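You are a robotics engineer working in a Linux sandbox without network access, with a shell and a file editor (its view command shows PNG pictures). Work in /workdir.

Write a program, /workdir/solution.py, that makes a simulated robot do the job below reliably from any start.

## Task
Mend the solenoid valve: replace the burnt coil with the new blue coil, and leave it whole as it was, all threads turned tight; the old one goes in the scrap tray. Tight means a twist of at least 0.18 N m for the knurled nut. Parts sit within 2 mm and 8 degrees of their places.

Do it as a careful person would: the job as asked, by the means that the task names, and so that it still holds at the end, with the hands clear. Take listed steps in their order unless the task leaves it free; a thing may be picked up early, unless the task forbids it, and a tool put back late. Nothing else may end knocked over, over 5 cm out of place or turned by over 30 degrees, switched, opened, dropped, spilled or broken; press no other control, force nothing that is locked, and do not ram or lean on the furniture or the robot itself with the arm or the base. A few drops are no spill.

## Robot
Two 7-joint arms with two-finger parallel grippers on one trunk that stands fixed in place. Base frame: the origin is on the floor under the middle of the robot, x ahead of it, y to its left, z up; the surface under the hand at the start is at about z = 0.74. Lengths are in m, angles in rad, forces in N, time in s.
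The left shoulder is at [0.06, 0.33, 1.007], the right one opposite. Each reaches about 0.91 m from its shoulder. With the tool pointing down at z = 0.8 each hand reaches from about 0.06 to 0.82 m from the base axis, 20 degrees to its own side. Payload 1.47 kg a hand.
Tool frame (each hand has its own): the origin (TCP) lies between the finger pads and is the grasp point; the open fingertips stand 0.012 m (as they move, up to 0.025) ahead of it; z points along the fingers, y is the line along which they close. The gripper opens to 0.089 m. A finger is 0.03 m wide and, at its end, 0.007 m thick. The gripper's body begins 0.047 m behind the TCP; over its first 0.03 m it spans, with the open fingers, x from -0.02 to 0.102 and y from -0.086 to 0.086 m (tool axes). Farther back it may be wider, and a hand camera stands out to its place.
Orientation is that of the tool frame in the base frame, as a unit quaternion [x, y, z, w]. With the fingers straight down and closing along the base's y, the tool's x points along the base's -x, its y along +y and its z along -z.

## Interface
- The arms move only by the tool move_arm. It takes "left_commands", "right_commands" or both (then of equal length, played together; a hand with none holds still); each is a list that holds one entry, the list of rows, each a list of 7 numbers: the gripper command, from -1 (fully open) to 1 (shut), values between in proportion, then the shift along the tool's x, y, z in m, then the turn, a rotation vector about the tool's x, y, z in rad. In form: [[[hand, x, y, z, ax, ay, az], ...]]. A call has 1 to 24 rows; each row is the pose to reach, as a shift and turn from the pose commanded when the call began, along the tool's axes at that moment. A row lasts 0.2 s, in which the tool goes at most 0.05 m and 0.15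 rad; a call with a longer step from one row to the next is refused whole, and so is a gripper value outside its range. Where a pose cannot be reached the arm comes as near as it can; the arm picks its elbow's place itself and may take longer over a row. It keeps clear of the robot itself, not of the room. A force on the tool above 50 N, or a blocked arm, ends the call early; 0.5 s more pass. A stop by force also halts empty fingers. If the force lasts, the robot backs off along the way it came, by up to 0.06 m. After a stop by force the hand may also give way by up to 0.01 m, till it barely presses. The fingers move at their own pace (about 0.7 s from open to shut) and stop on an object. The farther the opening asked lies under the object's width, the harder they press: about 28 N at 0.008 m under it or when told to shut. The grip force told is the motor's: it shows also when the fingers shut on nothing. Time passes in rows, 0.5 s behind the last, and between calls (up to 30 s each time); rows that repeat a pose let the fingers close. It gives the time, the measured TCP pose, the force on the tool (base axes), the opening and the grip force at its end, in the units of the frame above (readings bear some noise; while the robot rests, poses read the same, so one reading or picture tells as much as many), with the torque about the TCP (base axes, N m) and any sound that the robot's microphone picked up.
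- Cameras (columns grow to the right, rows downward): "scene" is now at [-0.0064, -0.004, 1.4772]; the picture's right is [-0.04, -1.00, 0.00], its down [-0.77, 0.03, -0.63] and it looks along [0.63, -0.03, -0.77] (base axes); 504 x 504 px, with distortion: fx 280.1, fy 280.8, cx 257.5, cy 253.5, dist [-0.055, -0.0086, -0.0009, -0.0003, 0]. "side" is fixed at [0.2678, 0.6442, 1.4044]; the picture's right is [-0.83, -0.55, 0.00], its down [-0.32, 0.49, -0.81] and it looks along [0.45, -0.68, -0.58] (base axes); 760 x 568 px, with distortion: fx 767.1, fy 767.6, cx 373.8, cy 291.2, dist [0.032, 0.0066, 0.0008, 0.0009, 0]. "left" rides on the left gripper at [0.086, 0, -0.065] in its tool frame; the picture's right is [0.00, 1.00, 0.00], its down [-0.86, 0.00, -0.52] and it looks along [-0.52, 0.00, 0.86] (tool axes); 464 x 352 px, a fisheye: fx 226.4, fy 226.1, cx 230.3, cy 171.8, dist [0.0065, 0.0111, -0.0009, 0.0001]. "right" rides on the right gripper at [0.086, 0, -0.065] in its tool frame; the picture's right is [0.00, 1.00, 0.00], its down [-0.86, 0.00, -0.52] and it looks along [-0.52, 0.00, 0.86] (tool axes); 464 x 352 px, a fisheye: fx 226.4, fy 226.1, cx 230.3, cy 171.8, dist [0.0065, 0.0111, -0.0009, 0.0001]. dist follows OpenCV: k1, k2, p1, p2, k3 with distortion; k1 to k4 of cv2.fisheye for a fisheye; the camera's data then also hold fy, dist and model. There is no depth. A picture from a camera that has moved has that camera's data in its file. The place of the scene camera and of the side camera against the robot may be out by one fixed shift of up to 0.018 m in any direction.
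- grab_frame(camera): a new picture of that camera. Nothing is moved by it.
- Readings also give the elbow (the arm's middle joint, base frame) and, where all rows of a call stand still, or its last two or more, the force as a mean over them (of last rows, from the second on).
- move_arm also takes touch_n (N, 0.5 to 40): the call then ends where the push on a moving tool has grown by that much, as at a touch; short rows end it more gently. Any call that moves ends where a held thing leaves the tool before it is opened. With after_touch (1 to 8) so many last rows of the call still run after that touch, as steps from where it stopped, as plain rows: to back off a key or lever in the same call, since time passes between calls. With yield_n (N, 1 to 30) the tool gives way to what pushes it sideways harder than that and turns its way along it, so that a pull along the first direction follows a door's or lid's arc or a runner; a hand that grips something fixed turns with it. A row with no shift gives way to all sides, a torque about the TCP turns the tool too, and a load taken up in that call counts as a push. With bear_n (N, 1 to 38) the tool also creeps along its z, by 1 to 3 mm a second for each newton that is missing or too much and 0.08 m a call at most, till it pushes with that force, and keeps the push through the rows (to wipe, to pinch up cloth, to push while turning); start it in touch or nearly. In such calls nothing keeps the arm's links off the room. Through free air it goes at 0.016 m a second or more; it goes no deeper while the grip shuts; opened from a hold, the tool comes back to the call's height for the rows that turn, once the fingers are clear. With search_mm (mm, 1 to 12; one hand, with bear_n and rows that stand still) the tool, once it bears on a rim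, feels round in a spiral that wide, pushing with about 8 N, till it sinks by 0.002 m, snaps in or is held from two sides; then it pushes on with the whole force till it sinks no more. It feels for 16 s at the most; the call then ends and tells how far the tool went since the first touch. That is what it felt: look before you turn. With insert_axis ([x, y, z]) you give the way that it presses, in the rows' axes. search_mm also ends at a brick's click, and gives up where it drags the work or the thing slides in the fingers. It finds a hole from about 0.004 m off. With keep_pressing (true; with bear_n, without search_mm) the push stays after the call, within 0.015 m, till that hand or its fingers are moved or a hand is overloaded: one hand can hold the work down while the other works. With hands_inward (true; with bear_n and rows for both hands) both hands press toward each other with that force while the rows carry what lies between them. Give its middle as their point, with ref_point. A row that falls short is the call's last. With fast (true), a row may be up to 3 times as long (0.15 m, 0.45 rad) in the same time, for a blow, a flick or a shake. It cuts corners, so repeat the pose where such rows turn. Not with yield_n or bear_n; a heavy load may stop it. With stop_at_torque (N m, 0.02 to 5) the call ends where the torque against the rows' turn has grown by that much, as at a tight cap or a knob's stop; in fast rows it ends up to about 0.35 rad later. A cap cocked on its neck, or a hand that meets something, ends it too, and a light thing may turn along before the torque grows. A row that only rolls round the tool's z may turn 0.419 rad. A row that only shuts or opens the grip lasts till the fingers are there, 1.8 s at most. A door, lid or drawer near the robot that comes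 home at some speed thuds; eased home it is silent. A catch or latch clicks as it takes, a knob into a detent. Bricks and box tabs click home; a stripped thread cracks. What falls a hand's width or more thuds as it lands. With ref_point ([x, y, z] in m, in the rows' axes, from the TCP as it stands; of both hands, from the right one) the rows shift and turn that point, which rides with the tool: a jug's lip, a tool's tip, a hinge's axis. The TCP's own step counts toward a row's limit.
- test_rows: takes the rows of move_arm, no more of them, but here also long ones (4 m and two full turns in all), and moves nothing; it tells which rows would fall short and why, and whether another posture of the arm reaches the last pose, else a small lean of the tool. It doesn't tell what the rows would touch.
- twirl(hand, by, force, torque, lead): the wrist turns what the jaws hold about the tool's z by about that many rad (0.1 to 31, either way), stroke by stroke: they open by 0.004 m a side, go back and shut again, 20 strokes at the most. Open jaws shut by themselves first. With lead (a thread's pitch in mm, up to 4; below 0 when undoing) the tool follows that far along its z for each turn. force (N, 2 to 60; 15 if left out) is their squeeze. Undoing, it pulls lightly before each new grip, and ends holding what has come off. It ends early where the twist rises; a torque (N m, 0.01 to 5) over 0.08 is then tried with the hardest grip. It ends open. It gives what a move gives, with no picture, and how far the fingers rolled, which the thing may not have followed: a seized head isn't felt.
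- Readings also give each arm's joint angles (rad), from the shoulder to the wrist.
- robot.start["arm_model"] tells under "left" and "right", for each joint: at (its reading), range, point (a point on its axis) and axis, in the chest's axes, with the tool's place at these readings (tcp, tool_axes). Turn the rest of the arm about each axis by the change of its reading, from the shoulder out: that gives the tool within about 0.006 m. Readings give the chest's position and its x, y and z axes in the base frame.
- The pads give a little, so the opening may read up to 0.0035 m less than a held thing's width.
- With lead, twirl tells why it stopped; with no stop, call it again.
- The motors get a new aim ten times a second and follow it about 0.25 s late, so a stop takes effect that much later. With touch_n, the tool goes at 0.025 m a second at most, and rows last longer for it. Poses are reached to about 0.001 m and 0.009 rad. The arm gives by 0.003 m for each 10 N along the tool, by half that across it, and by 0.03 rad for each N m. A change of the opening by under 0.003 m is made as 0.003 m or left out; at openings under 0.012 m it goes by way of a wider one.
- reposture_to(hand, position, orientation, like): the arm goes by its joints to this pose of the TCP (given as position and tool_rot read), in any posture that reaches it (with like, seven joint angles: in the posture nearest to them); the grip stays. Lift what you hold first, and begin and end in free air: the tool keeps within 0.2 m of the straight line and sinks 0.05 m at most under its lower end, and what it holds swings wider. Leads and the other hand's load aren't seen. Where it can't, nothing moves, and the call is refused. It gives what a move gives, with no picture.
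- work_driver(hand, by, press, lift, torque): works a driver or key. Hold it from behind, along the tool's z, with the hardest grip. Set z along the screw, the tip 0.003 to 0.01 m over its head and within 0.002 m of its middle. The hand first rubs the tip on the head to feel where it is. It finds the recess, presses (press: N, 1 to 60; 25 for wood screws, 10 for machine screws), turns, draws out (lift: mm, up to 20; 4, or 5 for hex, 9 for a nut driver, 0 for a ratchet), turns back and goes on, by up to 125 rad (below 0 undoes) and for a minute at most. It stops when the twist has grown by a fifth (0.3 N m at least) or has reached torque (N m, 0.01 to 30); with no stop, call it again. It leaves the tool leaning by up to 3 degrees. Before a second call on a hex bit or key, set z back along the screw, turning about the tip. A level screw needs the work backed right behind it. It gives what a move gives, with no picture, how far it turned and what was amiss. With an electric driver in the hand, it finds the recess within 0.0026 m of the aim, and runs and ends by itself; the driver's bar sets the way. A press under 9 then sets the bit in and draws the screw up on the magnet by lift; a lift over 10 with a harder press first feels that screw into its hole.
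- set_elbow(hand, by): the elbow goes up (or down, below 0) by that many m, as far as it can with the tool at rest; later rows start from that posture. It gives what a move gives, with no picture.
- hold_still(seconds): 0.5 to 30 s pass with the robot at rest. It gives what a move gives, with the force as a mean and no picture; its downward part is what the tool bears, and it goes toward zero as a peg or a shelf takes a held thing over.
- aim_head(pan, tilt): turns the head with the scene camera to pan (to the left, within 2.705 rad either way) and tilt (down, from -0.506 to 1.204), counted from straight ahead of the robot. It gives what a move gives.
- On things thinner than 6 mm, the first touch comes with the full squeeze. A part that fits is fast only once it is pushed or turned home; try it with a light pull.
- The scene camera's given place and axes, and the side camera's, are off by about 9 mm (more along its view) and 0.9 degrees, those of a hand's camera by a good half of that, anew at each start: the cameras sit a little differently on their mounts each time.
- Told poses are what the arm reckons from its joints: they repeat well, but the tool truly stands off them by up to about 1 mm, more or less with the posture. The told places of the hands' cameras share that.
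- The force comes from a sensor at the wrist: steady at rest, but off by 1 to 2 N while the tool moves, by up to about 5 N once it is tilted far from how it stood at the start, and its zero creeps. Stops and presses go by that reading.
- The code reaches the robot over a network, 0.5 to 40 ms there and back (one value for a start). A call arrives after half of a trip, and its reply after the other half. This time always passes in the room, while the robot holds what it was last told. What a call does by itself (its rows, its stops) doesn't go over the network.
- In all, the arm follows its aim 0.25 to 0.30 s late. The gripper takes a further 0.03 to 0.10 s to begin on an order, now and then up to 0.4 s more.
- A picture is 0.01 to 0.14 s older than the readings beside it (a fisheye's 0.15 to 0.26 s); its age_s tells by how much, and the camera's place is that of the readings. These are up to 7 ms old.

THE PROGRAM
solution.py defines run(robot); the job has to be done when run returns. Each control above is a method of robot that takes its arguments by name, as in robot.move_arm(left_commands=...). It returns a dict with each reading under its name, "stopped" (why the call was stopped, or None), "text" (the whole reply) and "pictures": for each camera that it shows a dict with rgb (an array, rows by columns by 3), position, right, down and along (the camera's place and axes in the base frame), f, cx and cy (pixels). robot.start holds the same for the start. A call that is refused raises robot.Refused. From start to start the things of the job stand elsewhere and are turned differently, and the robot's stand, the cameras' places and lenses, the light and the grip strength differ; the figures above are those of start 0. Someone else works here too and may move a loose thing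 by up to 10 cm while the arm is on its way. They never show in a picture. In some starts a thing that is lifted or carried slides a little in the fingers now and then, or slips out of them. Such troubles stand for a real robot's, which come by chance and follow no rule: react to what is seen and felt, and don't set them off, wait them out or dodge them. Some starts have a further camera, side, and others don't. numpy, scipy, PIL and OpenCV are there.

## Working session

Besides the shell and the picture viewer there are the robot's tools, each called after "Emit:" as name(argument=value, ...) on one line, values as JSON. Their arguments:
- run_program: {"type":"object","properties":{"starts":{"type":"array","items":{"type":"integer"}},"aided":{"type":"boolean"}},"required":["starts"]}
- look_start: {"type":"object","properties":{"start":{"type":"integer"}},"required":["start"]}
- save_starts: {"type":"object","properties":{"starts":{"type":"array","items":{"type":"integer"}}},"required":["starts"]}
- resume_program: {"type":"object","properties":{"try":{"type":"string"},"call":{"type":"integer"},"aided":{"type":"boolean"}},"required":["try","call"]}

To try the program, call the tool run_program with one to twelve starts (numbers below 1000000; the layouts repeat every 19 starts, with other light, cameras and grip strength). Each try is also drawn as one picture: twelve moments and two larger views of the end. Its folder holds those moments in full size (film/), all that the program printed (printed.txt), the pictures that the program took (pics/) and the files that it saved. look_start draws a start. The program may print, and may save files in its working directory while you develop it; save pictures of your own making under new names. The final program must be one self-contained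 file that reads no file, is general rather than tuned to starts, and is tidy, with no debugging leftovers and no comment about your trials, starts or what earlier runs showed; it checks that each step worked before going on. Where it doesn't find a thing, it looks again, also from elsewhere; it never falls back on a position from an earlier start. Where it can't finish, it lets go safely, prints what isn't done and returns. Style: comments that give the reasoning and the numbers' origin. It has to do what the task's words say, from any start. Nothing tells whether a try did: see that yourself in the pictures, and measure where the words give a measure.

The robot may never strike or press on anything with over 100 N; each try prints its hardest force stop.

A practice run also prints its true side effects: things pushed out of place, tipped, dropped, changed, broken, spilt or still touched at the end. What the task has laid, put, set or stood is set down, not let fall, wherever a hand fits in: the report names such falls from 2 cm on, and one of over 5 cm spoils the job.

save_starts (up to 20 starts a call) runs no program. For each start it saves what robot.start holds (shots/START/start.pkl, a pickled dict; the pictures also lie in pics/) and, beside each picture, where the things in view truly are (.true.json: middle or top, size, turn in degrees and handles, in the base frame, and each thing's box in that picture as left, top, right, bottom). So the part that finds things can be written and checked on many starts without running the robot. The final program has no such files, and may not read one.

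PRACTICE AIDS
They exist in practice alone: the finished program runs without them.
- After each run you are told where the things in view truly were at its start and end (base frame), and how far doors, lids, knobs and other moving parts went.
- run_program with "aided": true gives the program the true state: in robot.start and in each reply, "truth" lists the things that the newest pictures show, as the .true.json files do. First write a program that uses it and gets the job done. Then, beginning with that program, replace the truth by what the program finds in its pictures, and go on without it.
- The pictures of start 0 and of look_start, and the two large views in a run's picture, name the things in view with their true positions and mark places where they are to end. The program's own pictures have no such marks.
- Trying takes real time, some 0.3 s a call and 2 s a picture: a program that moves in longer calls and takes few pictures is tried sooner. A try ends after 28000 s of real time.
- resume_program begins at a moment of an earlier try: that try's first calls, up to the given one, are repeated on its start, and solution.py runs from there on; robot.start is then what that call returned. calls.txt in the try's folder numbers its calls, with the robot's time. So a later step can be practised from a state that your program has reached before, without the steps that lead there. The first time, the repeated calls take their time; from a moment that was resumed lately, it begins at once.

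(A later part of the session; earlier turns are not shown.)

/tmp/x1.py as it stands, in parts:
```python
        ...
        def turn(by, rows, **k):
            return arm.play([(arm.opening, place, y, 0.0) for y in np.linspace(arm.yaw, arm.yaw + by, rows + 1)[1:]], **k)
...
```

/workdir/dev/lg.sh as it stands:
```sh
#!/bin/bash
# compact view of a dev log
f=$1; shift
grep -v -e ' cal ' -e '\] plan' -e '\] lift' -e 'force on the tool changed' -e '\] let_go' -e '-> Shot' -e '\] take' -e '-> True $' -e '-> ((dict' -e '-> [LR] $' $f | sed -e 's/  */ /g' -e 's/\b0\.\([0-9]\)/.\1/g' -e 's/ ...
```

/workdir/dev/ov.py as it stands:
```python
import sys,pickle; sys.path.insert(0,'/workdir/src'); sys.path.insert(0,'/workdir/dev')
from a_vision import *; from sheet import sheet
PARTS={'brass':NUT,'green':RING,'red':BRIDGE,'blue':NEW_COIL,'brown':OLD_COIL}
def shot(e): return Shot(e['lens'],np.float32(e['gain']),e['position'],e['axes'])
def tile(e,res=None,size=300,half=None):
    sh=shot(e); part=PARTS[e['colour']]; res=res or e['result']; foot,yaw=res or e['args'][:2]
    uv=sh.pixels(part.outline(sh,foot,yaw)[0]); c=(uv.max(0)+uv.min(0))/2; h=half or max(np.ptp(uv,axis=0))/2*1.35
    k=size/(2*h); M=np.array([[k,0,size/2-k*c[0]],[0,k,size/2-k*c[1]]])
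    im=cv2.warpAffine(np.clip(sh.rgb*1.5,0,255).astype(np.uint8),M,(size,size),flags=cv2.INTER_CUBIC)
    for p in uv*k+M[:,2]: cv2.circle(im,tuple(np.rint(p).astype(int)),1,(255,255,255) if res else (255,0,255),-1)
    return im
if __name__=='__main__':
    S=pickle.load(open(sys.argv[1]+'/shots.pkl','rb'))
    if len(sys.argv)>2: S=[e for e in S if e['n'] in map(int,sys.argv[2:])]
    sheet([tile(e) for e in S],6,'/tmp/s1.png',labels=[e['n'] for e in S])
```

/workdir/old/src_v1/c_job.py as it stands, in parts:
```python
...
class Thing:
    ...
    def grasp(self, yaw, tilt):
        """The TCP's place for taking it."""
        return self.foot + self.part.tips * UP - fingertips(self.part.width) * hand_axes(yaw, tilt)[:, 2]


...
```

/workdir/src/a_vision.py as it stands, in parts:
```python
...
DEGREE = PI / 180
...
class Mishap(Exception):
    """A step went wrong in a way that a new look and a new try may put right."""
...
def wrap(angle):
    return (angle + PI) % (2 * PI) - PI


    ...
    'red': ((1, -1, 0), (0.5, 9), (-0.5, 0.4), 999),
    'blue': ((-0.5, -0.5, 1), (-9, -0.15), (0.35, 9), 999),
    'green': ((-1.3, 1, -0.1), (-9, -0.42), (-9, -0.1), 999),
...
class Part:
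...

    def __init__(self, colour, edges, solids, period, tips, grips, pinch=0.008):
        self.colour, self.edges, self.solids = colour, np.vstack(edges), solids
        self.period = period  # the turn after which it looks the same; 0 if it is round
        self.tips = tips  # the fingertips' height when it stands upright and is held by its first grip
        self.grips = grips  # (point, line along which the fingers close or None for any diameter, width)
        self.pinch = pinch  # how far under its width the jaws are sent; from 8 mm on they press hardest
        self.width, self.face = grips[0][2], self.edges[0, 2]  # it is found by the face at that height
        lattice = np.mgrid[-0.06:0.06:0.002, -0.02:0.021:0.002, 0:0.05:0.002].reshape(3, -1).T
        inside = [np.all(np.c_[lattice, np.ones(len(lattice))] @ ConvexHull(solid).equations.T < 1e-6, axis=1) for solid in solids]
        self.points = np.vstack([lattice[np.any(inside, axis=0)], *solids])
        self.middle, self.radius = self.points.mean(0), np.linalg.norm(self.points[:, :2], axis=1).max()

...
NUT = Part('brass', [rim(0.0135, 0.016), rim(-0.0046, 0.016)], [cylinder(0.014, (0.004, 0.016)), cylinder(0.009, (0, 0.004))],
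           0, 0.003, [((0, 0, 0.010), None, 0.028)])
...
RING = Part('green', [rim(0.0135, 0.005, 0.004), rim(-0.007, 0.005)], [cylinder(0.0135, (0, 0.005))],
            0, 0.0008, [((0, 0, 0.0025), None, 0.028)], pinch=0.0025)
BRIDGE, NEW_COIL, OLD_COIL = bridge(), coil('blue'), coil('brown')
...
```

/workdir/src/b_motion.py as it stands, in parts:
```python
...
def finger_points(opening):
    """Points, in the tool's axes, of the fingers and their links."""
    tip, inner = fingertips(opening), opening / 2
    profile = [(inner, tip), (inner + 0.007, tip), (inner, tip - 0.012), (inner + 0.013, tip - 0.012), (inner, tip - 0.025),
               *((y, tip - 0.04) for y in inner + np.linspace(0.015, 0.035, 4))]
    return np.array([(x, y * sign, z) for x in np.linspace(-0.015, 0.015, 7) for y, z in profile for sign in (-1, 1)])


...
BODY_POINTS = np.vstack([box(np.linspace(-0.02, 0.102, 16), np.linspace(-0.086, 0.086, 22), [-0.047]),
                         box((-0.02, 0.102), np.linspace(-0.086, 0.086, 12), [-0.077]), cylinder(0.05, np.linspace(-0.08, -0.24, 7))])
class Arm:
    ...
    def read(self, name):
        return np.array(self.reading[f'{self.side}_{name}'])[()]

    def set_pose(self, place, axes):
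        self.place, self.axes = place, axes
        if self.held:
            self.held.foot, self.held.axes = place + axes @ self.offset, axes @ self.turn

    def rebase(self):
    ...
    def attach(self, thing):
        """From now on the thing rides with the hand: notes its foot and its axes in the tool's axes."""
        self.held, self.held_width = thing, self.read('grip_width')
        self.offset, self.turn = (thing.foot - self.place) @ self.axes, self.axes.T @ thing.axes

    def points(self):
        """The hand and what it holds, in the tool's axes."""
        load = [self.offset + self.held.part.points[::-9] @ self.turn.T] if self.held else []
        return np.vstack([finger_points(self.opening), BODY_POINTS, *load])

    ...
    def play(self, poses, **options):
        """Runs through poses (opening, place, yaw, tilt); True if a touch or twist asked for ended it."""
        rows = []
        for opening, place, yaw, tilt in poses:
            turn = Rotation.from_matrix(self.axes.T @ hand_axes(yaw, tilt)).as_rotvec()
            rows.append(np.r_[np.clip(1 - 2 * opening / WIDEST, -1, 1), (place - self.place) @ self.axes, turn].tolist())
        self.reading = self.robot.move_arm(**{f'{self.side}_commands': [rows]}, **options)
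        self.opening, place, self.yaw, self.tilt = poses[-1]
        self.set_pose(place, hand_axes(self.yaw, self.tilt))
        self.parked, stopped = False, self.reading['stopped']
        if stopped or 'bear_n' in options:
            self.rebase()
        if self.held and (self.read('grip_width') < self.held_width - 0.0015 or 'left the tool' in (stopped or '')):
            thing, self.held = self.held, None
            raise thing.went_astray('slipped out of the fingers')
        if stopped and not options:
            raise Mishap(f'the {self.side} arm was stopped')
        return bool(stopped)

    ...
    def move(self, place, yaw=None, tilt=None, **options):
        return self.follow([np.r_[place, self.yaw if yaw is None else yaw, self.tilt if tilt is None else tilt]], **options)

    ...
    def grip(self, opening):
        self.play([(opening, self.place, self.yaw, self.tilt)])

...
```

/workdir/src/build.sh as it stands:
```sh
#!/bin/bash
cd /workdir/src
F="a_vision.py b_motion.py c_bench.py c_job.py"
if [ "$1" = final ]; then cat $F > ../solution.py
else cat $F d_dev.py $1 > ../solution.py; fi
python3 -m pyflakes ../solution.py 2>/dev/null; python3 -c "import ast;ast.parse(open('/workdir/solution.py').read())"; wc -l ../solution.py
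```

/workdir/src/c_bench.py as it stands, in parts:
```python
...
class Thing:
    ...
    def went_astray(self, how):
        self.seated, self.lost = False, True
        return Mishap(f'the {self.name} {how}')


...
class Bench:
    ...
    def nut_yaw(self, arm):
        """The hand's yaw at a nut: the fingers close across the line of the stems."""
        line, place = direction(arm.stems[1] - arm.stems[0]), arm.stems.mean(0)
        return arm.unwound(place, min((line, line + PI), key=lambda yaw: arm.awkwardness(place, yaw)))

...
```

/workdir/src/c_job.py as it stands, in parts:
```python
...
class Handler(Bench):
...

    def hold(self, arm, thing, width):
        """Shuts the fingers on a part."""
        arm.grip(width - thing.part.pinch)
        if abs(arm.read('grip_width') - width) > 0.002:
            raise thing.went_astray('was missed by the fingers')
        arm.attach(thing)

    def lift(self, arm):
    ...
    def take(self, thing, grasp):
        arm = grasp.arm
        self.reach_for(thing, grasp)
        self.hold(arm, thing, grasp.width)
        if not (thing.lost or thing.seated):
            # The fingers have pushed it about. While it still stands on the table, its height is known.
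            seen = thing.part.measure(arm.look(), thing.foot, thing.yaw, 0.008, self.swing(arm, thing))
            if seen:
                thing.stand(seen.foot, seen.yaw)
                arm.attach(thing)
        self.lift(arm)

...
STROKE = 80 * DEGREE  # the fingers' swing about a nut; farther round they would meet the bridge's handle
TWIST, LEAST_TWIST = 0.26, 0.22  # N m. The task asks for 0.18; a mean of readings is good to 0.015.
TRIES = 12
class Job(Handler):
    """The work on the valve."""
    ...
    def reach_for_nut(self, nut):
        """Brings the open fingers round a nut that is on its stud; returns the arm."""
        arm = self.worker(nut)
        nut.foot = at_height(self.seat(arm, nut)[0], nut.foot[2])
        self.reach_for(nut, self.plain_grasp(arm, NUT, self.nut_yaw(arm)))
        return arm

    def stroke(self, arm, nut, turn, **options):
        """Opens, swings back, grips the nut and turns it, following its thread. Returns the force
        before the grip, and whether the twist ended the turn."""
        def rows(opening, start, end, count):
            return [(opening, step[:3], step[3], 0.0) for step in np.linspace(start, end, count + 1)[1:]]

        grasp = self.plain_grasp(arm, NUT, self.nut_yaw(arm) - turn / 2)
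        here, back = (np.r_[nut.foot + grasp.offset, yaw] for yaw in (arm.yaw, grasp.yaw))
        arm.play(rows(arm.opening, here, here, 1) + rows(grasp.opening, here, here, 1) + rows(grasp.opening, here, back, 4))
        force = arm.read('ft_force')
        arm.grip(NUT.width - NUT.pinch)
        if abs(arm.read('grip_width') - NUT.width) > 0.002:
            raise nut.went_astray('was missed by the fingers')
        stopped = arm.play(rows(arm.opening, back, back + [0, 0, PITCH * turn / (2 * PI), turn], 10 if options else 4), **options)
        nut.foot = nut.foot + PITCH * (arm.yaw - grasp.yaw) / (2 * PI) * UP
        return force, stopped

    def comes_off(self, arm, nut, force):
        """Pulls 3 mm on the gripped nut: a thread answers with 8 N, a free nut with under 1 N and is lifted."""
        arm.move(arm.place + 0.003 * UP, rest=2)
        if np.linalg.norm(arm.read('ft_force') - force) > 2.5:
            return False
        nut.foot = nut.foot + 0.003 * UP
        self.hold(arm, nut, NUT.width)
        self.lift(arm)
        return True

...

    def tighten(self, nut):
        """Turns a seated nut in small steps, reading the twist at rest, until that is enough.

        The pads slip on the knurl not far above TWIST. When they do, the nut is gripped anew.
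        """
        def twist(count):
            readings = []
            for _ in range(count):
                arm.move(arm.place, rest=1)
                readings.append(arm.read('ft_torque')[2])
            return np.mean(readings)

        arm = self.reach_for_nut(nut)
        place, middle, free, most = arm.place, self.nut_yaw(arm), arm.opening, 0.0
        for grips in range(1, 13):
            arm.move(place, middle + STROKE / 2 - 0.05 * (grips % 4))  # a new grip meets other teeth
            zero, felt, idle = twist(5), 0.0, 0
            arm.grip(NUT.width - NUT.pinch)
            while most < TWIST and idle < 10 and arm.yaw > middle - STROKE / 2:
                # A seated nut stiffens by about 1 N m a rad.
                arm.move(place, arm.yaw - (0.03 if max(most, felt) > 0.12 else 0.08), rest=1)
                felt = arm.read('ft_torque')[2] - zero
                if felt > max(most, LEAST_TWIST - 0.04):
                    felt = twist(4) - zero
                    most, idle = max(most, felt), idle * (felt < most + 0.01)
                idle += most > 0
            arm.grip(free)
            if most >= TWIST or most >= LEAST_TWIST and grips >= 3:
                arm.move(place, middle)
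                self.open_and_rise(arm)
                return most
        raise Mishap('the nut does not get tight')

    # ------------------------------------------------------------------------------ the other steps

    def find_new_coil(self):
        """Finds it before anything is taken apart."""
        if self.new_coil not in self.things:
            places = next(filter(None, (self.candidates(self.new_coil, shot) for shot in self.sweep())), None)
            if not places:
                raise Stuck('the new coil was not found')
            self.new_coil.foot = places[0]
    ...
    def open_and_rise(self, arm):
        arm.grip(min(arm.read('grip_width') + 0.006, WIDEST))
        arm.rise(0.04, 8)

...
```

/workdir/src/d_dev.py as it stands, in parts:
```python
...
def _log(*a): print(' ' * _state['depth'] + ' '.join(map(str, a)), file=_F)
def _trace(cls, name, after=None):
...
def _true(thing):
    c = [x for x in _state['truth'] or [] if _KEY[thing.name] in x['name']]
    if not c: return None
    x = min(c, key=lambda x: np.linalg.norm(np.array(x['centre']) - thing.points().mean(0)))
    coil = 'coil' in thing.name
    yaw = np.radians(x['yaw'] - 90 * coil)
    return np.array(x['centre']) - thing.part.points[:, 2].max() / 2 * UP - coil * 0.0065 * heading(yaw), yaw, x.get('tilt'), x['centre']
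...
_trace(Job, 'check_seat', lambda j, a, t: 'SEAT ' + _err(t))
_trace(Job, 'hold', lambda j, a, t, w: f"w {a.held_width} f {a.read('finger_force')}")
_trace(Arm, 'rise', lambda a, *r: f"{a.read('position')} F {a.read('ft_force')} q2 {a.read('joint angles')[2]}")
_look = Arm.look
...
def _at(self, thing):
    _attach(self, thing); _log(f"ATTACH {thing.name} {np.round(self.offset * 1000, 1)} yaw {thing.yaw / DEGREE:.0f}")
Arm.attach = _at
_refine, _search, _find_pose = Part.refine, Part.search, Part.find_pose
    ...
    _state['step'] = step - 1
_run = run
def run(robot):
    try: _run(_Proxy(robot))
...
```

Emit:
resume_program(try="024_start1", call=73, aided=true)

```text
start 1: the program ran to its end; ended at 520 s after 353 calls; force stops 0; side effects: none; picture: runs/026_start1/film.png
truly, at the start (base frame, m): grey coil middle [0.62, 0.201, 0.801], turned -90.0 degrees; blue coil middle [0.687, 0.003, 0.761], turned -109.0 degrees; clamp bridge middle [0.627, 0.165, 0.838], turned -90.0 degrees; knurled nut middle [0.627, 0.201, 0.84], turned -90.0 degrees; knurled nut middle [0.627, 0.129, 0.84], turned -90.0 degrees; burnt coil middle [0.62, 0.129, 0.801], turned -90.0 degrees; scrap tray inside top [0.561, -0.16, 0.744], turned -83.0 degrees; scrap tray middle [0.561, -0.16, 0.755], turned -83.0 degrees
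truly, at the end (base frame, m): grey coil middle [0.62, 0.201, 0.801], turned -90.0 degrees; blue coil middle [0.687, 0.003, 0.761], turned -109.0 degrees; clamp bridge middle [0.627, 0.165, 0.838], turned -90.0 degrees; knurled nut middle [0.627, 0.201, 0.84], turned -110.0 degrees; knurled nut middle [0.627, 0.129, 0.84], turned -109.0 degrees; burnt coil middle [0.62, 0.129, 0.801], turned -90.0 degrees; scrap tray inside top [0.561, -0.16, 0.744], turned -83.0 degrees; ribbed parts board middle [0.627, 0.395, 0.75], turned -90.0 degrees; scrap tray middle [0.561, -0.16, 0.755], turned -83.0 degrees
start -90
loose -76
stop 24 0.1:- 34d 0.07 -86 | 0.15:S 10d -0.12 -96 | 0.2:S 8d 0.09 -97 | 0.2:S 8d -0.18 -97 | 0.25:S 11d -0.15 -99 | 0.25:S 18d -0.12 -104 | 0.25:S 18d -0.21 -104 | 0.3:S 17d -0.08 -104 | 0.3:S 18d -0.15 -105 | 0.3:S 18d 0.02 -105 |
loose -104
stop 8 0.1:S 2d -0.22 -104 | 0.15:S 1d -0.21 -104 | 0.2:S 0d -0.19 -104 | 0.2:S 18d -0.25 -106 | 0.25:S 21d -0.08 -108 | 0.25:S 22d -0.10 -108 | 0.25:S 22d -0.03 -108 | 0.3:S 22d -0.18 -109 | 0.3:S 22d -0.09 -109 | 0.3:S 23d -0.11 -109 |
start -91
loose -77
do 0.02/-78 0.04/-80 0.02/-81 0.06/-83 0.05/-85 0.06/-87 0.03/-88 0.11/-90 0.09/-92 0.09/-93 0.16/-95 0.19/-96 0.18/-98 0.24/-99 0.24/-101 0.30/-102 0.35/-103 0.35/-105 0.36/-106 0.43/-107 0.39/-108 0.42/-109 0.35/-109 0.32/-109 0.33/-109 0.29/-109 0.29/-109 0.26/-109 0.21/-109 0.21/-109 0.18/-109 0.16/-110 0.13/-110 0.06/-110 0.04/-110 0.10/-110 27.6
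loose -108
twirl 0.1 0.017 2 the twist at the wrist ro -108
twirl 0.14 0.017 2 the twist at the wrist ro -107
twirl 0.18 0.017 2 the twist at the wrist ro -107
twirl 0.22 0.017 2 the twist at the wrist ro -107
twirl 0.26 0.017 2 the twist at the wrist ro -108
twirl 0.3 0.017 2 the twist at the wrist ro -109
twirl 0.3 0.017 2 the twist at the wrist ro -110
twirl 0.34 0.017 2 the twist at the wrist ro -110
The valve is mended.
```

```bash
cd /workdir && python3 dev/ov.py runs/024_start1 392 399 412 423 428 441 456 463 474 488 495 508 522 529 539
```

```text
(no output)
```

View /tmp/s1.png

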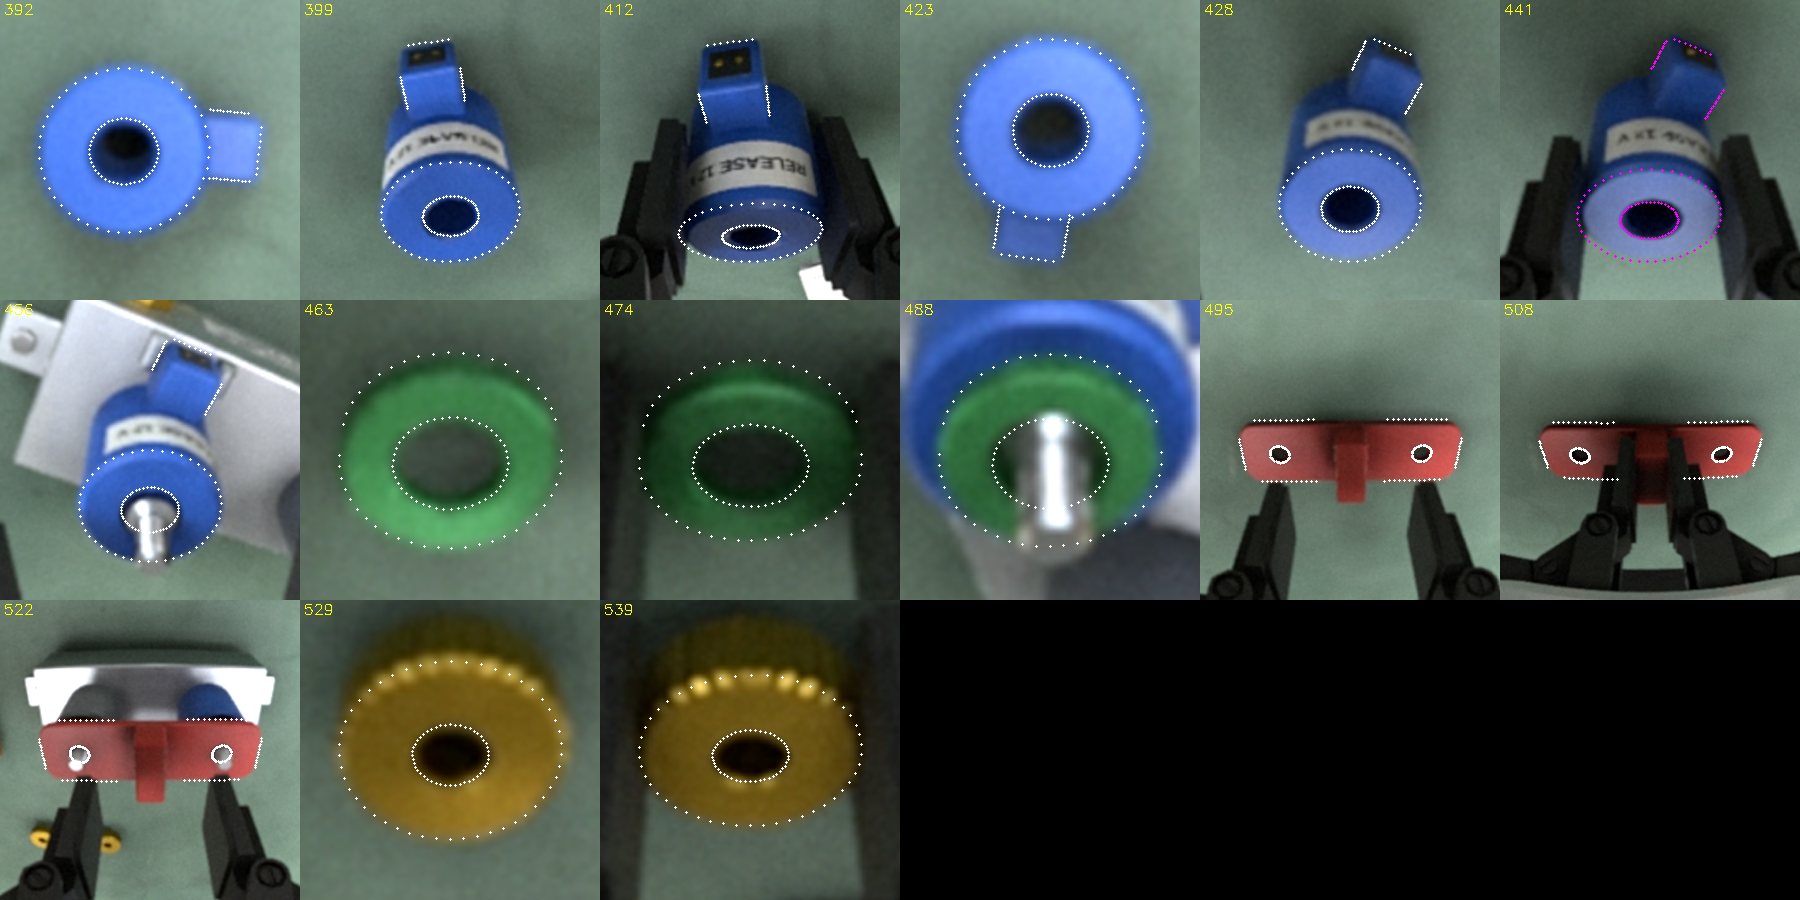

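```bash
cd /workdir && python3 - <<'E'
import re
def sub(p, a, b, n=1):
    s=open(p).read(); assert s.count(a)>=1, a
    if n==1: assert s.count(a)==1, a
    open(p,'w').write(s.replace(a,b))
A,B,C,J='src/a_vision.py','src/b_motion.py','src/c_bench.py','src/c_job.py'
sub(A,"(-9, -0.15), (0.35, 9)","(-9, 0), (0.22, 9)")
sub(A,"grips, pinch=0.008):","grips, shut=0.0):")
sub(A,"self.pinch = pinch  # how far under its width the jaws are sent; from 8 mm on they press hardest","self.shut = shut  # the opening asked to hold it; at 0 the jaws press hardest")
sub(A,"pinch=0.0025)","shut=0.0255)")
sub(B,"""        load = [self.offset + self.held.part.points[::-9] @ self.turn.T] if self.held else []
        return np.vstack([finger_points(self.opening), BODY_POINTS, *load])""","""        if self.held:
            return np.vstack([finger_points(self.held_width), BODY_POINTS, self.offset + self.held.part.points[::-9] @ self.turn.T])
        return np.vstack([finger_points(self.opening), BODY_POINTS])""")
sub(B,"self.held_width - 0.0015","self.held_width - 0.004")
sub(J,"""    def hold(self, arm, thing, width):
        \"\"\"Shuts the fingers on a part.\"\"\"
        arm.grip(width - thing.part.pinch)
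        if abs(arm.read('grip_width') - width) > 0.002:
            raise thing.went_astray('was missed by the fingers')
        arm.attach(thing)
""","""    def pinch(self, arm, thing, width):
        \"\"\"Shuts the fingers on a part. The pads give, so the opening may read 3.5 mm less than its width.\"\"\"
        arm.grip(thing.part.shut)
        if not -0.0036 < arm.read('grip_width') - width < 0.002:
            raise thing.went_astray('was missed by the fingers')
""")
sub(J,"        self.hold(arm, thing, grasp.width)\n","        self.pinch(arm, thing, grasp.width)\n        arm.attach(thing)\n")
sub(J,"""        arm.grip(NUT.width - NUT.pinch)
        if abs(arm.read('grip_width') - NUT.width) > 0.002:
            raise nut.went_astray('was missed by the fingers')
""","        self.pinch(arm, nut, NUT.width)\n")
sub(J,"        self.hold(arm, nut, NUT.width)\n","        self.pinch(arm, nut, NUT.width)\n        arm.attach(nut)\n")
s=open(J).read()
i=s.index("    def tighten(self, nut):"); j=s.index("    # ------------------------------------------------------------------------------ the other steps")
s=s[:i]+'''    def tighten(self, nut):
        """Turns a seated nut in steps of 0.03 rad, each of which adds some 0.03 N m, until it is tight.

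        The knurl makes the twist chatter by 0.03 N m, so three readings in a row are averaged.
        Where the pads slip first, the nut is gripped anew, and then less is accepted.
        """
        arm = self.reach_for_nut(nut)
        place, middle, free = arm.place, self.nut_yaw(arm), arm.opening
        for grips, enough in enumerate(np.linspace(TWIST, LEAST_TWIST, 4)):
            arm.move(place, middle + STROKE / 2 - 0.06 * grips, rest=1)  # a new grip meets other teeth
            zero, felt = arm.read('ft_torque')[2], [0.0, 0.0, 0.0]
            self.pinch(arm, nut, NUT.width)
            while np.mean(felt[-3:]) < enough and arm.yaw > middle - STROKE / 2:
                arm.move(place, arm.yaw - 0.03)
                felt.append(arm.read('ft_torque')[2] - zero)
            arm.grip(free)
            if np.mean(felt[-3:]) >= enough:
                arm.move(place, middle)
                return self.open_and_rise(arm)
        raise Mishap('the nut does not get tight')

'''+s[j:]
s=s.replace("TWIST, LEAST_TWIST = 0.26, 0.22  # N m. The task asks for 0.18; a mean of readings is good to 0.015.","TWIST, LEAST_TWIST = 0.26, 0.22  # N m: the task's 0.18, with a margin for the sensor's scatter")
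open(J,'w').write(s)
sub('src/d_dev.py',"""_trace(Job, 'hold', lambda j, a, t, w: f"w {a.held_width} f {a.read('finger_force')}")\n""","")
sub('src/d_dev.py',"""yaw {thing.yaw / DEGREE:.0f}")\nArm.attach""","""yaw {thing.yaw / DEGREE:.0f} w {self.held_width} f {self.read('finger_force')}")\nArm.attach""")
sub('src/d_dev.py',"_run = run\n","""_tighten = Job.tighten
def _t(self, nut):
    def ny():
        self.robot.grab_frame(camera='scene'); t = _true(nut); return t and t[1] / DEGREE
    a = ny(); _tighten(self, nut); b = ny()
    _log('TIGHT turned', a is not None and b is not None and round(wrap((a - b) * DEGREE) / DEGREE))
Job.tighten = _t
_run = run
""")
E
grep -n "pinch" src/*.py; src/build.sh; cat dev/data.py
```

```text
src/a_vision.py:334:# A nut stands on a narrow collar under its knurl. The rubber ring is pinched lightly, so that it stays round.
src/c_job.py:101:    def pinch(self, arm, thing, width):
src/c_job.py:120:        self.pinch(arm, thing, grasp.width)
src/c_job.py:303:        self.pinch(arm, nut, NUT.width)
src/c_job.py:314:        self.pinch(arm, nut, NUT.width)
src/c_job.py:364:            self.pinch(arm, nut, NUT.width)
1579 ../solution.py
import pickle, glob, numpy as np
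def survey():
    out = {}
    for f in glob.glob('/workdir/runs/01[67]_start*/log.pkl'):
        out[int(f.split('start')[1].split('/')[0])] = pickle.load(open(f, 'rb'))
    return dict(sorted(out.items()))
def things(log):
    T = {}
    for e in log:
        for t in e['truth']: T[t['name']] = t
    return T
```

Emit:
run_program(starts=[2,3,9,10], aided=true)

```text
start 2: the program ran to its end; ended at 662 s after 451 calls; force stops 1, the hardest at 50 N; side effects: valve bridge is still touched; picture: runs/027_start2/film.png
truly, at the start (base frame, m): grey coil middle [0.67, 0.051, 0.801], turned -90.0 degrees; blue coil middle [0.701, -0.168, 0.761], turned 50.0 degrees; clamp bridge middle [0.677, 0.015, 0.838], turned -90.0 degrees; knurled nut middle [0.677, 0.051, 0.84], turned -90.0 degrees; knurled nut middle [0.677, -0.021, 0.84], turned -90.0 degrees; burnt coil middle [0.67, -0.021, 0.801], turned -90.0 degrees; scrap tray inside top [0.568, -0.242, 0.744], turned -89.0 degrees; ribbed parts board middle [0.677, 0.245, 0.75], turned -90.0 degrees; scrap tray middle [0.568, -0.242, 0.755], turned -89.0 degrees
truly, at the end (base frame, m): grey coil middle [0.67, 0.051, 0.801], turned -90.0 degrees; blue coil middle [0.701, -0.168, 0.761], turned 50.0 degrees; seal ring middle [0.677, 0.051, 0.824], turned -90.0 degrees; seal ring middle [0.677, -0.021, 0.824], turned -90.0 degrees; clamp bridge middle [0.491, -0.402, 0.851], turned -138.0 degrees; knurled nut middle [0.519, 0.092, 0.748], turned -88.0 degrees; knurled nut middle [0.531, -0.071, 0.748], turned -96.0 degrees; burnt coil middle [0.67, -0.021, 0.801], turned -90.0 degrees; scrap tray inside top [0.568, -0.242, 0.744], turned -89.0 degrees; scrap tray middle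 [0.568, -0.242, 0.755], turned -89.0 degrees; ribbed parts board middle [0.677, 0.245, 0.75], turned -90.0 degrees
Trying again: the bridge slipped out of the fingers.
Trying again: the right arm was stopped.
Stopped, because no place was found to set the bridge down. Not done: take off the bridge; take off the seal ring; put the burnt coil in the scrap tray; fit the new coil; fit the seal ring; fit the bridge; screw on the first nut; screw on the second nut; tighten the first nut; tighten the second nut.
The hands could not be cleared: no place was found to set the bridge down.

start 3: the program ran to its end; ended at 1097 s after 801 calls; force stops 0; side effects: none; picture: runs/027_start3/film.png
truly, at the start (base frame, m): grey coil middle [0.57, 0.101, 0.801], turned -90.0 degrees; blue coil middle [0.447, 0.031, 0.761], turned 175.0 degrees; clamp bridge middle [0.577, 0.065, 0.838], turned -90.0 degrees; knurled nut middle [0.577, 0.101, 0.84], turned -90.0 degrees; knurled nut middle [0.577, 0.029, 0.84], turned -90.0 degrees; burnt coil middle [0.57, 0.029, 0.801], turned -90.0 degrees; scrap tray inside top [0.581, -0.215, 0.744], turned -97.0 degrees; ribbed parts board middle [0.577, 0.295, 0.75], turned -90.0 degrees; scrap tray middle [0.581, -0.215, 0.755], turned -97.0 degrees
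truly, at the end (base frame, m): grey coil middle [0.57, 0.101, 0.801], turned -90.0 degrees; blue coil middle [0.57, 0.029, 0.801], turned -89.0 degrees; clamp bridge middle [0.577, 0.065, 0.838], turned 91.0 degrees; knurled nut middle [0.577, 0.101, 0.84], turned -49.0 degrees; knurled nut middle [0.577, 0.029, 0.84], turned -12.0 degrees; burnt coil middle [0.575, -0.222, 0.765], turned -105.0 degrees; scrap tray inside top [0.58, -0.215, 0.744], turned -97.0 degrees; ribbed parts board middle [0.577, 0.295, 0.75], turned -90.0 degrees; scrap tray middle [0.58, -0.215, 0.755], turned -97.0 degrees
The valve is mended.

start 9: the program ran to its end; ended at 1336 s after 976 calls; force stops 0; side effects: none; picture: runs/027_start9/film.png
truly, at the start (base frame, m): grey coil middle [0.62, 0.201, 0.801], turned -90.0 degrees; blue coil middle [0.504, 0.099, 0.761], turned -88.0 degrees; clamp bridge middle [0.627, 0.165, 0.838], turned -90.0 degrees; knurled nut middle [0.627, 0.201, 0.84], turned -90.0 degrees; knurled nut middle [0.627, 0.129, 0.84], turned -90.0 degrees; burnt coil middle [0.62, 0.129, 0.801], turned -90.0 degrees; scrap tray inside top [0.627, -0.179, 0.744], turned -83.0 degrees; scrap tray middle [0.627, -0.179, 0.755], turned -83.0 degrees; ribbed parts board middle [0.627, 0.395, 0.75], turned -90.0 degrees
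truly, at the end (base frame, m): grey coil middle [0.62, 0.201, 0.801], turned -90.0 degrees; blue coil middle [0.621, 0.13, 0.801], turned -91.0 degrees; seal ring middle [0.627, 0.201, 0.824], turned -90.0 degrees; seal ring middle [0.627, 0.129, 0.824], turned -75.0 degrees; clamp bridge middle [0.627, 0.165, 0.838], turned -90.0 degrees; knurled nut middle [0.478, 0.228, 0.748], turned 45.0 degrees; knurled nut middle [0.457, 0.208, 0.748], turned 5.0 degrees; burnt coil middle [0.629, -0.187, 0.765], turned -10.0 degrees; scrap tray inside top [0.627, -0.179, 0.744], turned -83.0 degrees; ribbed parts board middle [0.627, 0.395, 0.75], turned -90.0 degrees; scrap tray middle [0.627, -0.179, 0.755], turned -83.0 degrees
Trying again: the nut slipped out of the fingers.
Trying again: the new coil does not go onto the stem.
Trying again: the nut is not where it was left.
Trying again: the nut is not where it was left.
Trying again: the nut is not where it was left.
Trying again: the nut is not where it was left.
Trying again: the nut is not where it was left.
Trying again: the nut is not where it was left.
Trying again: the nut is not where it was left.
Trying again: the nut is not where it was left.
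Trying again: the nut is not where it was left.
Trying again: the nut is not where it was left.
Trying again: the nut is not where it was left.
Trying again: the nut is not where it was left.
Stopped, because the nut is not where it was left. Not done: screw on the first nut; screw on the second nut; tighten the first nut; tighten the second nut.

start 10: the program ran to its end; ended at 1509 s after 1115 calls; force stops 0; side effects: none; picture: runs/027_start10/film.png
truly, at the start (base frame, m): grey coil middle [0.57, 0.151, 0.801], turned -90.0 degrees; blue coil middle [0.643, 0.084, 0.761], turned -20.0 degrees; clamp bridge middle [0.577, 0.115, 0.838], turned -90.0 degrees; knurled nut middle [0.577, 0.151, 0.84], turned -90.0 degrees; knurled nut middle [0.577, 0.079, 0.84], turned -90.0 degrees; burnt coil middle [0.57, 0.079, 0.801], turned -90.0 degrees; scrap tray inside top [0.606, -0.18, 0.744], turned 144.0 degrees; scrap tray middle [0.606, -0.18, 0.755], turned 144.0 degrees
truly, at the end (base frame, m): grey coil middle [0.57, 0.151, 0.801], turned -90.0 degrees; blue coil middle [0.57, 0.079, 0.801], turned -91.0 degrees; clamp bridge middle [0.576, 0.114, 0.838], turned 90.0 degrees; knurled nut middle [0.441, -0.006, 0.754], turned 128.0 degrees; knurled nut middle [0.577, 0.079, 0.84], turned -8.0 degrees; burnt coil middle [0.604, -0.181, 0.765], turned -120.0 degrees; scrap tray inside top [0.606, -0.18, 0.744], turned 144.0 degrees; ribbed parts board middle [0.577, 0.345, 0.75], turned -90.0 degrees; scrap tray middle [0.606, -0.18, 0.755], turned 144.0 degrees
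Trying again: the nut is no longer where it was seen.
Trying again: the nut slipped out of the fingers.
Trying again: the nut slipped out of the fingers.
Trying again: the right arm fell short.
Trying again: the right arm fell short.
Trying again: the right arm fell short.
Trying again: the right arm fell short.
Trying again: the right arm fell short.
Trying again: the right arm fell short.
Trying again: the right arm fell short.
Trying again: the right arm fell short.
Trying again: the right arm fell short.
Stopped, because the right arm fell short. Not done: screw on the second nut; tighten the first nut; tighten the second nut.
```

```bash
cd /workdir && W=220 dev/lg.sh runs/027_start2/dev.txt | sed -n '/STEP 5/,$p'
```

```text
STEP 5 at call 332
[332 t464] remove bridge -> (L 3.1457 .0000 [0. 0. .033] .0140 .0260) 
[332 t464] fetch bridge (L) None -> (L 3.1457 .0000 [0. 0. .033] .0140 .0260) 
[332 t464] reach_for bridge (L 3.1457 .0000 [0. 0. .033] .0140 .0260)
[338 t472] rise -.0249 3 -> False [.677 .0147 .86 ] F [ .4 -.2 .2] q2 -.037
ATTACH bridge [-.2 -.4 33.2] yaw 90 w .0141 f 28.3
[344 t480] rise .0210 12 -> False [.6767 .0149 .8821] F [ .1 0. -.7] q2 -.037 -> (L 3.1376 .0000 [0. 0. .033] .0140 .0260) 
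[345 t481] put_aside L
[345 t481] set_down L [.48 .2 .7406] 3.1376 .0000
STOP 346 stopped in row 5 (left hand): the held thing left the tool; the commanded pose is now the measured one [.6157, .0721, .8745]
!! Mishap the bridge slipped out of the fingers
[346 t482] back_off
[347 t484] rise .0400 8 -> False [.6156 .0721 .9153] F [ .2 -.4 -.2] q2 -.044
[348 t486] recover bridge
[348 t486] search bridge
[360 t503] blobs bridge (Shot Shot Shot Shot) [.6157 .0725 .7406] -> ([.5526 .019 .7648] [ .5513 -.1439 .7996]) 
pose red pic 372 [.5526 .019 .7648] -> .86 [.551 .0177 .7624] up [ .0705 .0131 -.9974] .9s -> FOUND bridge [.551 .0177 .7624] yaw 92 lean 176 ERR [-0. .7 22.9] dyaw 179 TRUE [.551, .017, .751] tilt 180
[372 t519] shift bridge
[372 t519] reach_for bridge (R -1.5282 -.5236 [-.0013 -.0002 .0133] .0340 .0500)
[381 t539] rise -.0280 3 -> False [.5508 .0252 .7734] F [ .3 -.4 .4] q2 .265
ATTACH bridge [-1.7 -.3 13.6] yaw 92 w .034 f 27.6
[387 t547] rise .0150 12 -> False [.5503 .0253 .7878] F [ .6 -.1 -.5] q2 .267
[388 t548] put_aside R [.45 0. 0. ] 1.0472
[388 t548] set_down R [ .43 -0. .7406] 3.8698 1.0472
[391 t556] rise .0876 8 -> False [ .4185 -.0102 .8907] F [-.6 -.8 .3] q2 1.272
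[392 t561] search bridge
TEXT 399 right hand out of reach, approached as far as the arm can: row 12 (row 12: joint 6, 7 at its end (1 is at the shoulder); short by .002 m and .07 rad)
TEXT 402 right hand out of reach, approached as far as the arm can: row 2 (row 2: joint 6, 7 at its end (1 is at the shoulder); short by .001 m and .105 rad)
[404 t577] blobs bridge (Shot Shot Shot Shot) [ .427 -.0026 .7406] -> ([.484 .0607 .7663] [ .5498 -.1473 .8161]) 
pose red pic 419 [.484 .0607 .7663] -> .88 [.4847 .0625 .7627] up [ .103 -.0996 -.9897] .8s -> FOUND bridge [.4847 .0625 .7627] yaw 41 lean 172 ERR [-.3 -.5 23.2] dyaw 180 TRUE [.485, .063, .751] tilt 180
[419 t601] shift bridge
[419 t601] reach_for bridge (R -2.4341 1.0472 [ .02 -.0004 .0442] .0340 .0500)
[425 t617] rise -.0327 3 -> False [.4482 .0304 .7667] F [-.6 -.5 -.1] q2 -2.084
ATTACH bridge [20.7 -.7 44.3] yaw 41 w .034 f 27.7
[431 t624] rise .0150 12 -> False [.4481 .0303 .7823] F [-.6 -.7 -.4] q2 -2.047
[432 t626] put_aside R [.45 0. 0. ] -1.0472
[432 t626] set_down R [ .43 -0. .7406] 3.8698 -1.0472
TEXT 433 right hand out of reach, approached as far as the arm can: row 11 (row 11: joint 1 at its end (1 is at the shoulder); short by .006 m and .157 rad)
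TEXT 434 right hand out of reach, approached as far as the arm can: row 1 (row 1: joint 1 at its end (1 is at the shoulder); short by .028 m and .0 rad)
[434 t629] rise .0300 8 -> False [ .4097 -.0112 .9059] F [-.1 -.1 -.9] q2 -1.515 -> False 
[435 t631] set_down R [.41 .13 .7406] 4.0619 -1.0472
TEXT 436 right hand out of reach, approached as far as the arm can: row 5 (row 5: joint 1 at its end (1 is at the shoulder); short by .017 m and .035 rad)
TEXT 437 right hand out of reach, approached as far as the arm can: row 1 (row 1: joint 1 at its end (1 is at the shoulder); short by .028 m and .0 rad)
[437 t634] rise .0300 8 -> False [ .3224 -.0258 .8576] F [ 0. -.4 -.8] q2 -1.52 -> False 
[438 t635] set_down R [ .4 -.13 .7406] 3.6731 -1.0472
STOP 439 stopped in row 5 (right hand): the force on the tool passed its limit at 50 N (the readings are from after the [.2889, -.0686, .7611]
!! Mishap the right arm was stopped
[439 t637] back_off
[439 t637] put_aside R
[439 t637] set_down R [ .4 -.13 .7406] 3.8796 .0000
[441 t642] rise .0300 8 -> False [ .3882 -.141 .8573] F [ 0. -.2 -.7] q2 -1.564 -> False 
[442 t644] set_down R [ .43 -.4 .7406] 3.8796 .0000
[444 t649] rise .0300 8 -> False [ .4173 -.4108 .8571] F [ .3 .2 -.5] q2 -1.457 -> False 
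[445 t651] set_down R [ .56 -.44 .7406] 3.8796 .0000
TEXT 446 right hand out of reach, approached as far as the arm can: row 3 (row 3: joint 6, 7 at its end (1 is at the shoulder); short by .005 m and .0 rad)
[447 t655] rise .0300 8 -> False [ .4645 -.4253 .8644] F [ .2 -.1 -.9] q2 -1.445 -> False 
[448 t657] set_down R [ .7 -.42 .7406] 3.8796 .0000
TEXT 449 right hand out of reach, approached as far as the arm can: row 2 (row 2: joint 6, 7 at its end (1 is at the shoulder); short by .027 m and .0 rad)
[450 t660] rise .0300 8 -> False [ .4663 -.424 .8714] F [ .1 0. -.8] q2 -1.449 -> False 
!! Stuck no place was found to set the bridge down
[451 t662] back_off
[451 t662] put_aside R
!! Stuck no place was found to set the bridge down
```

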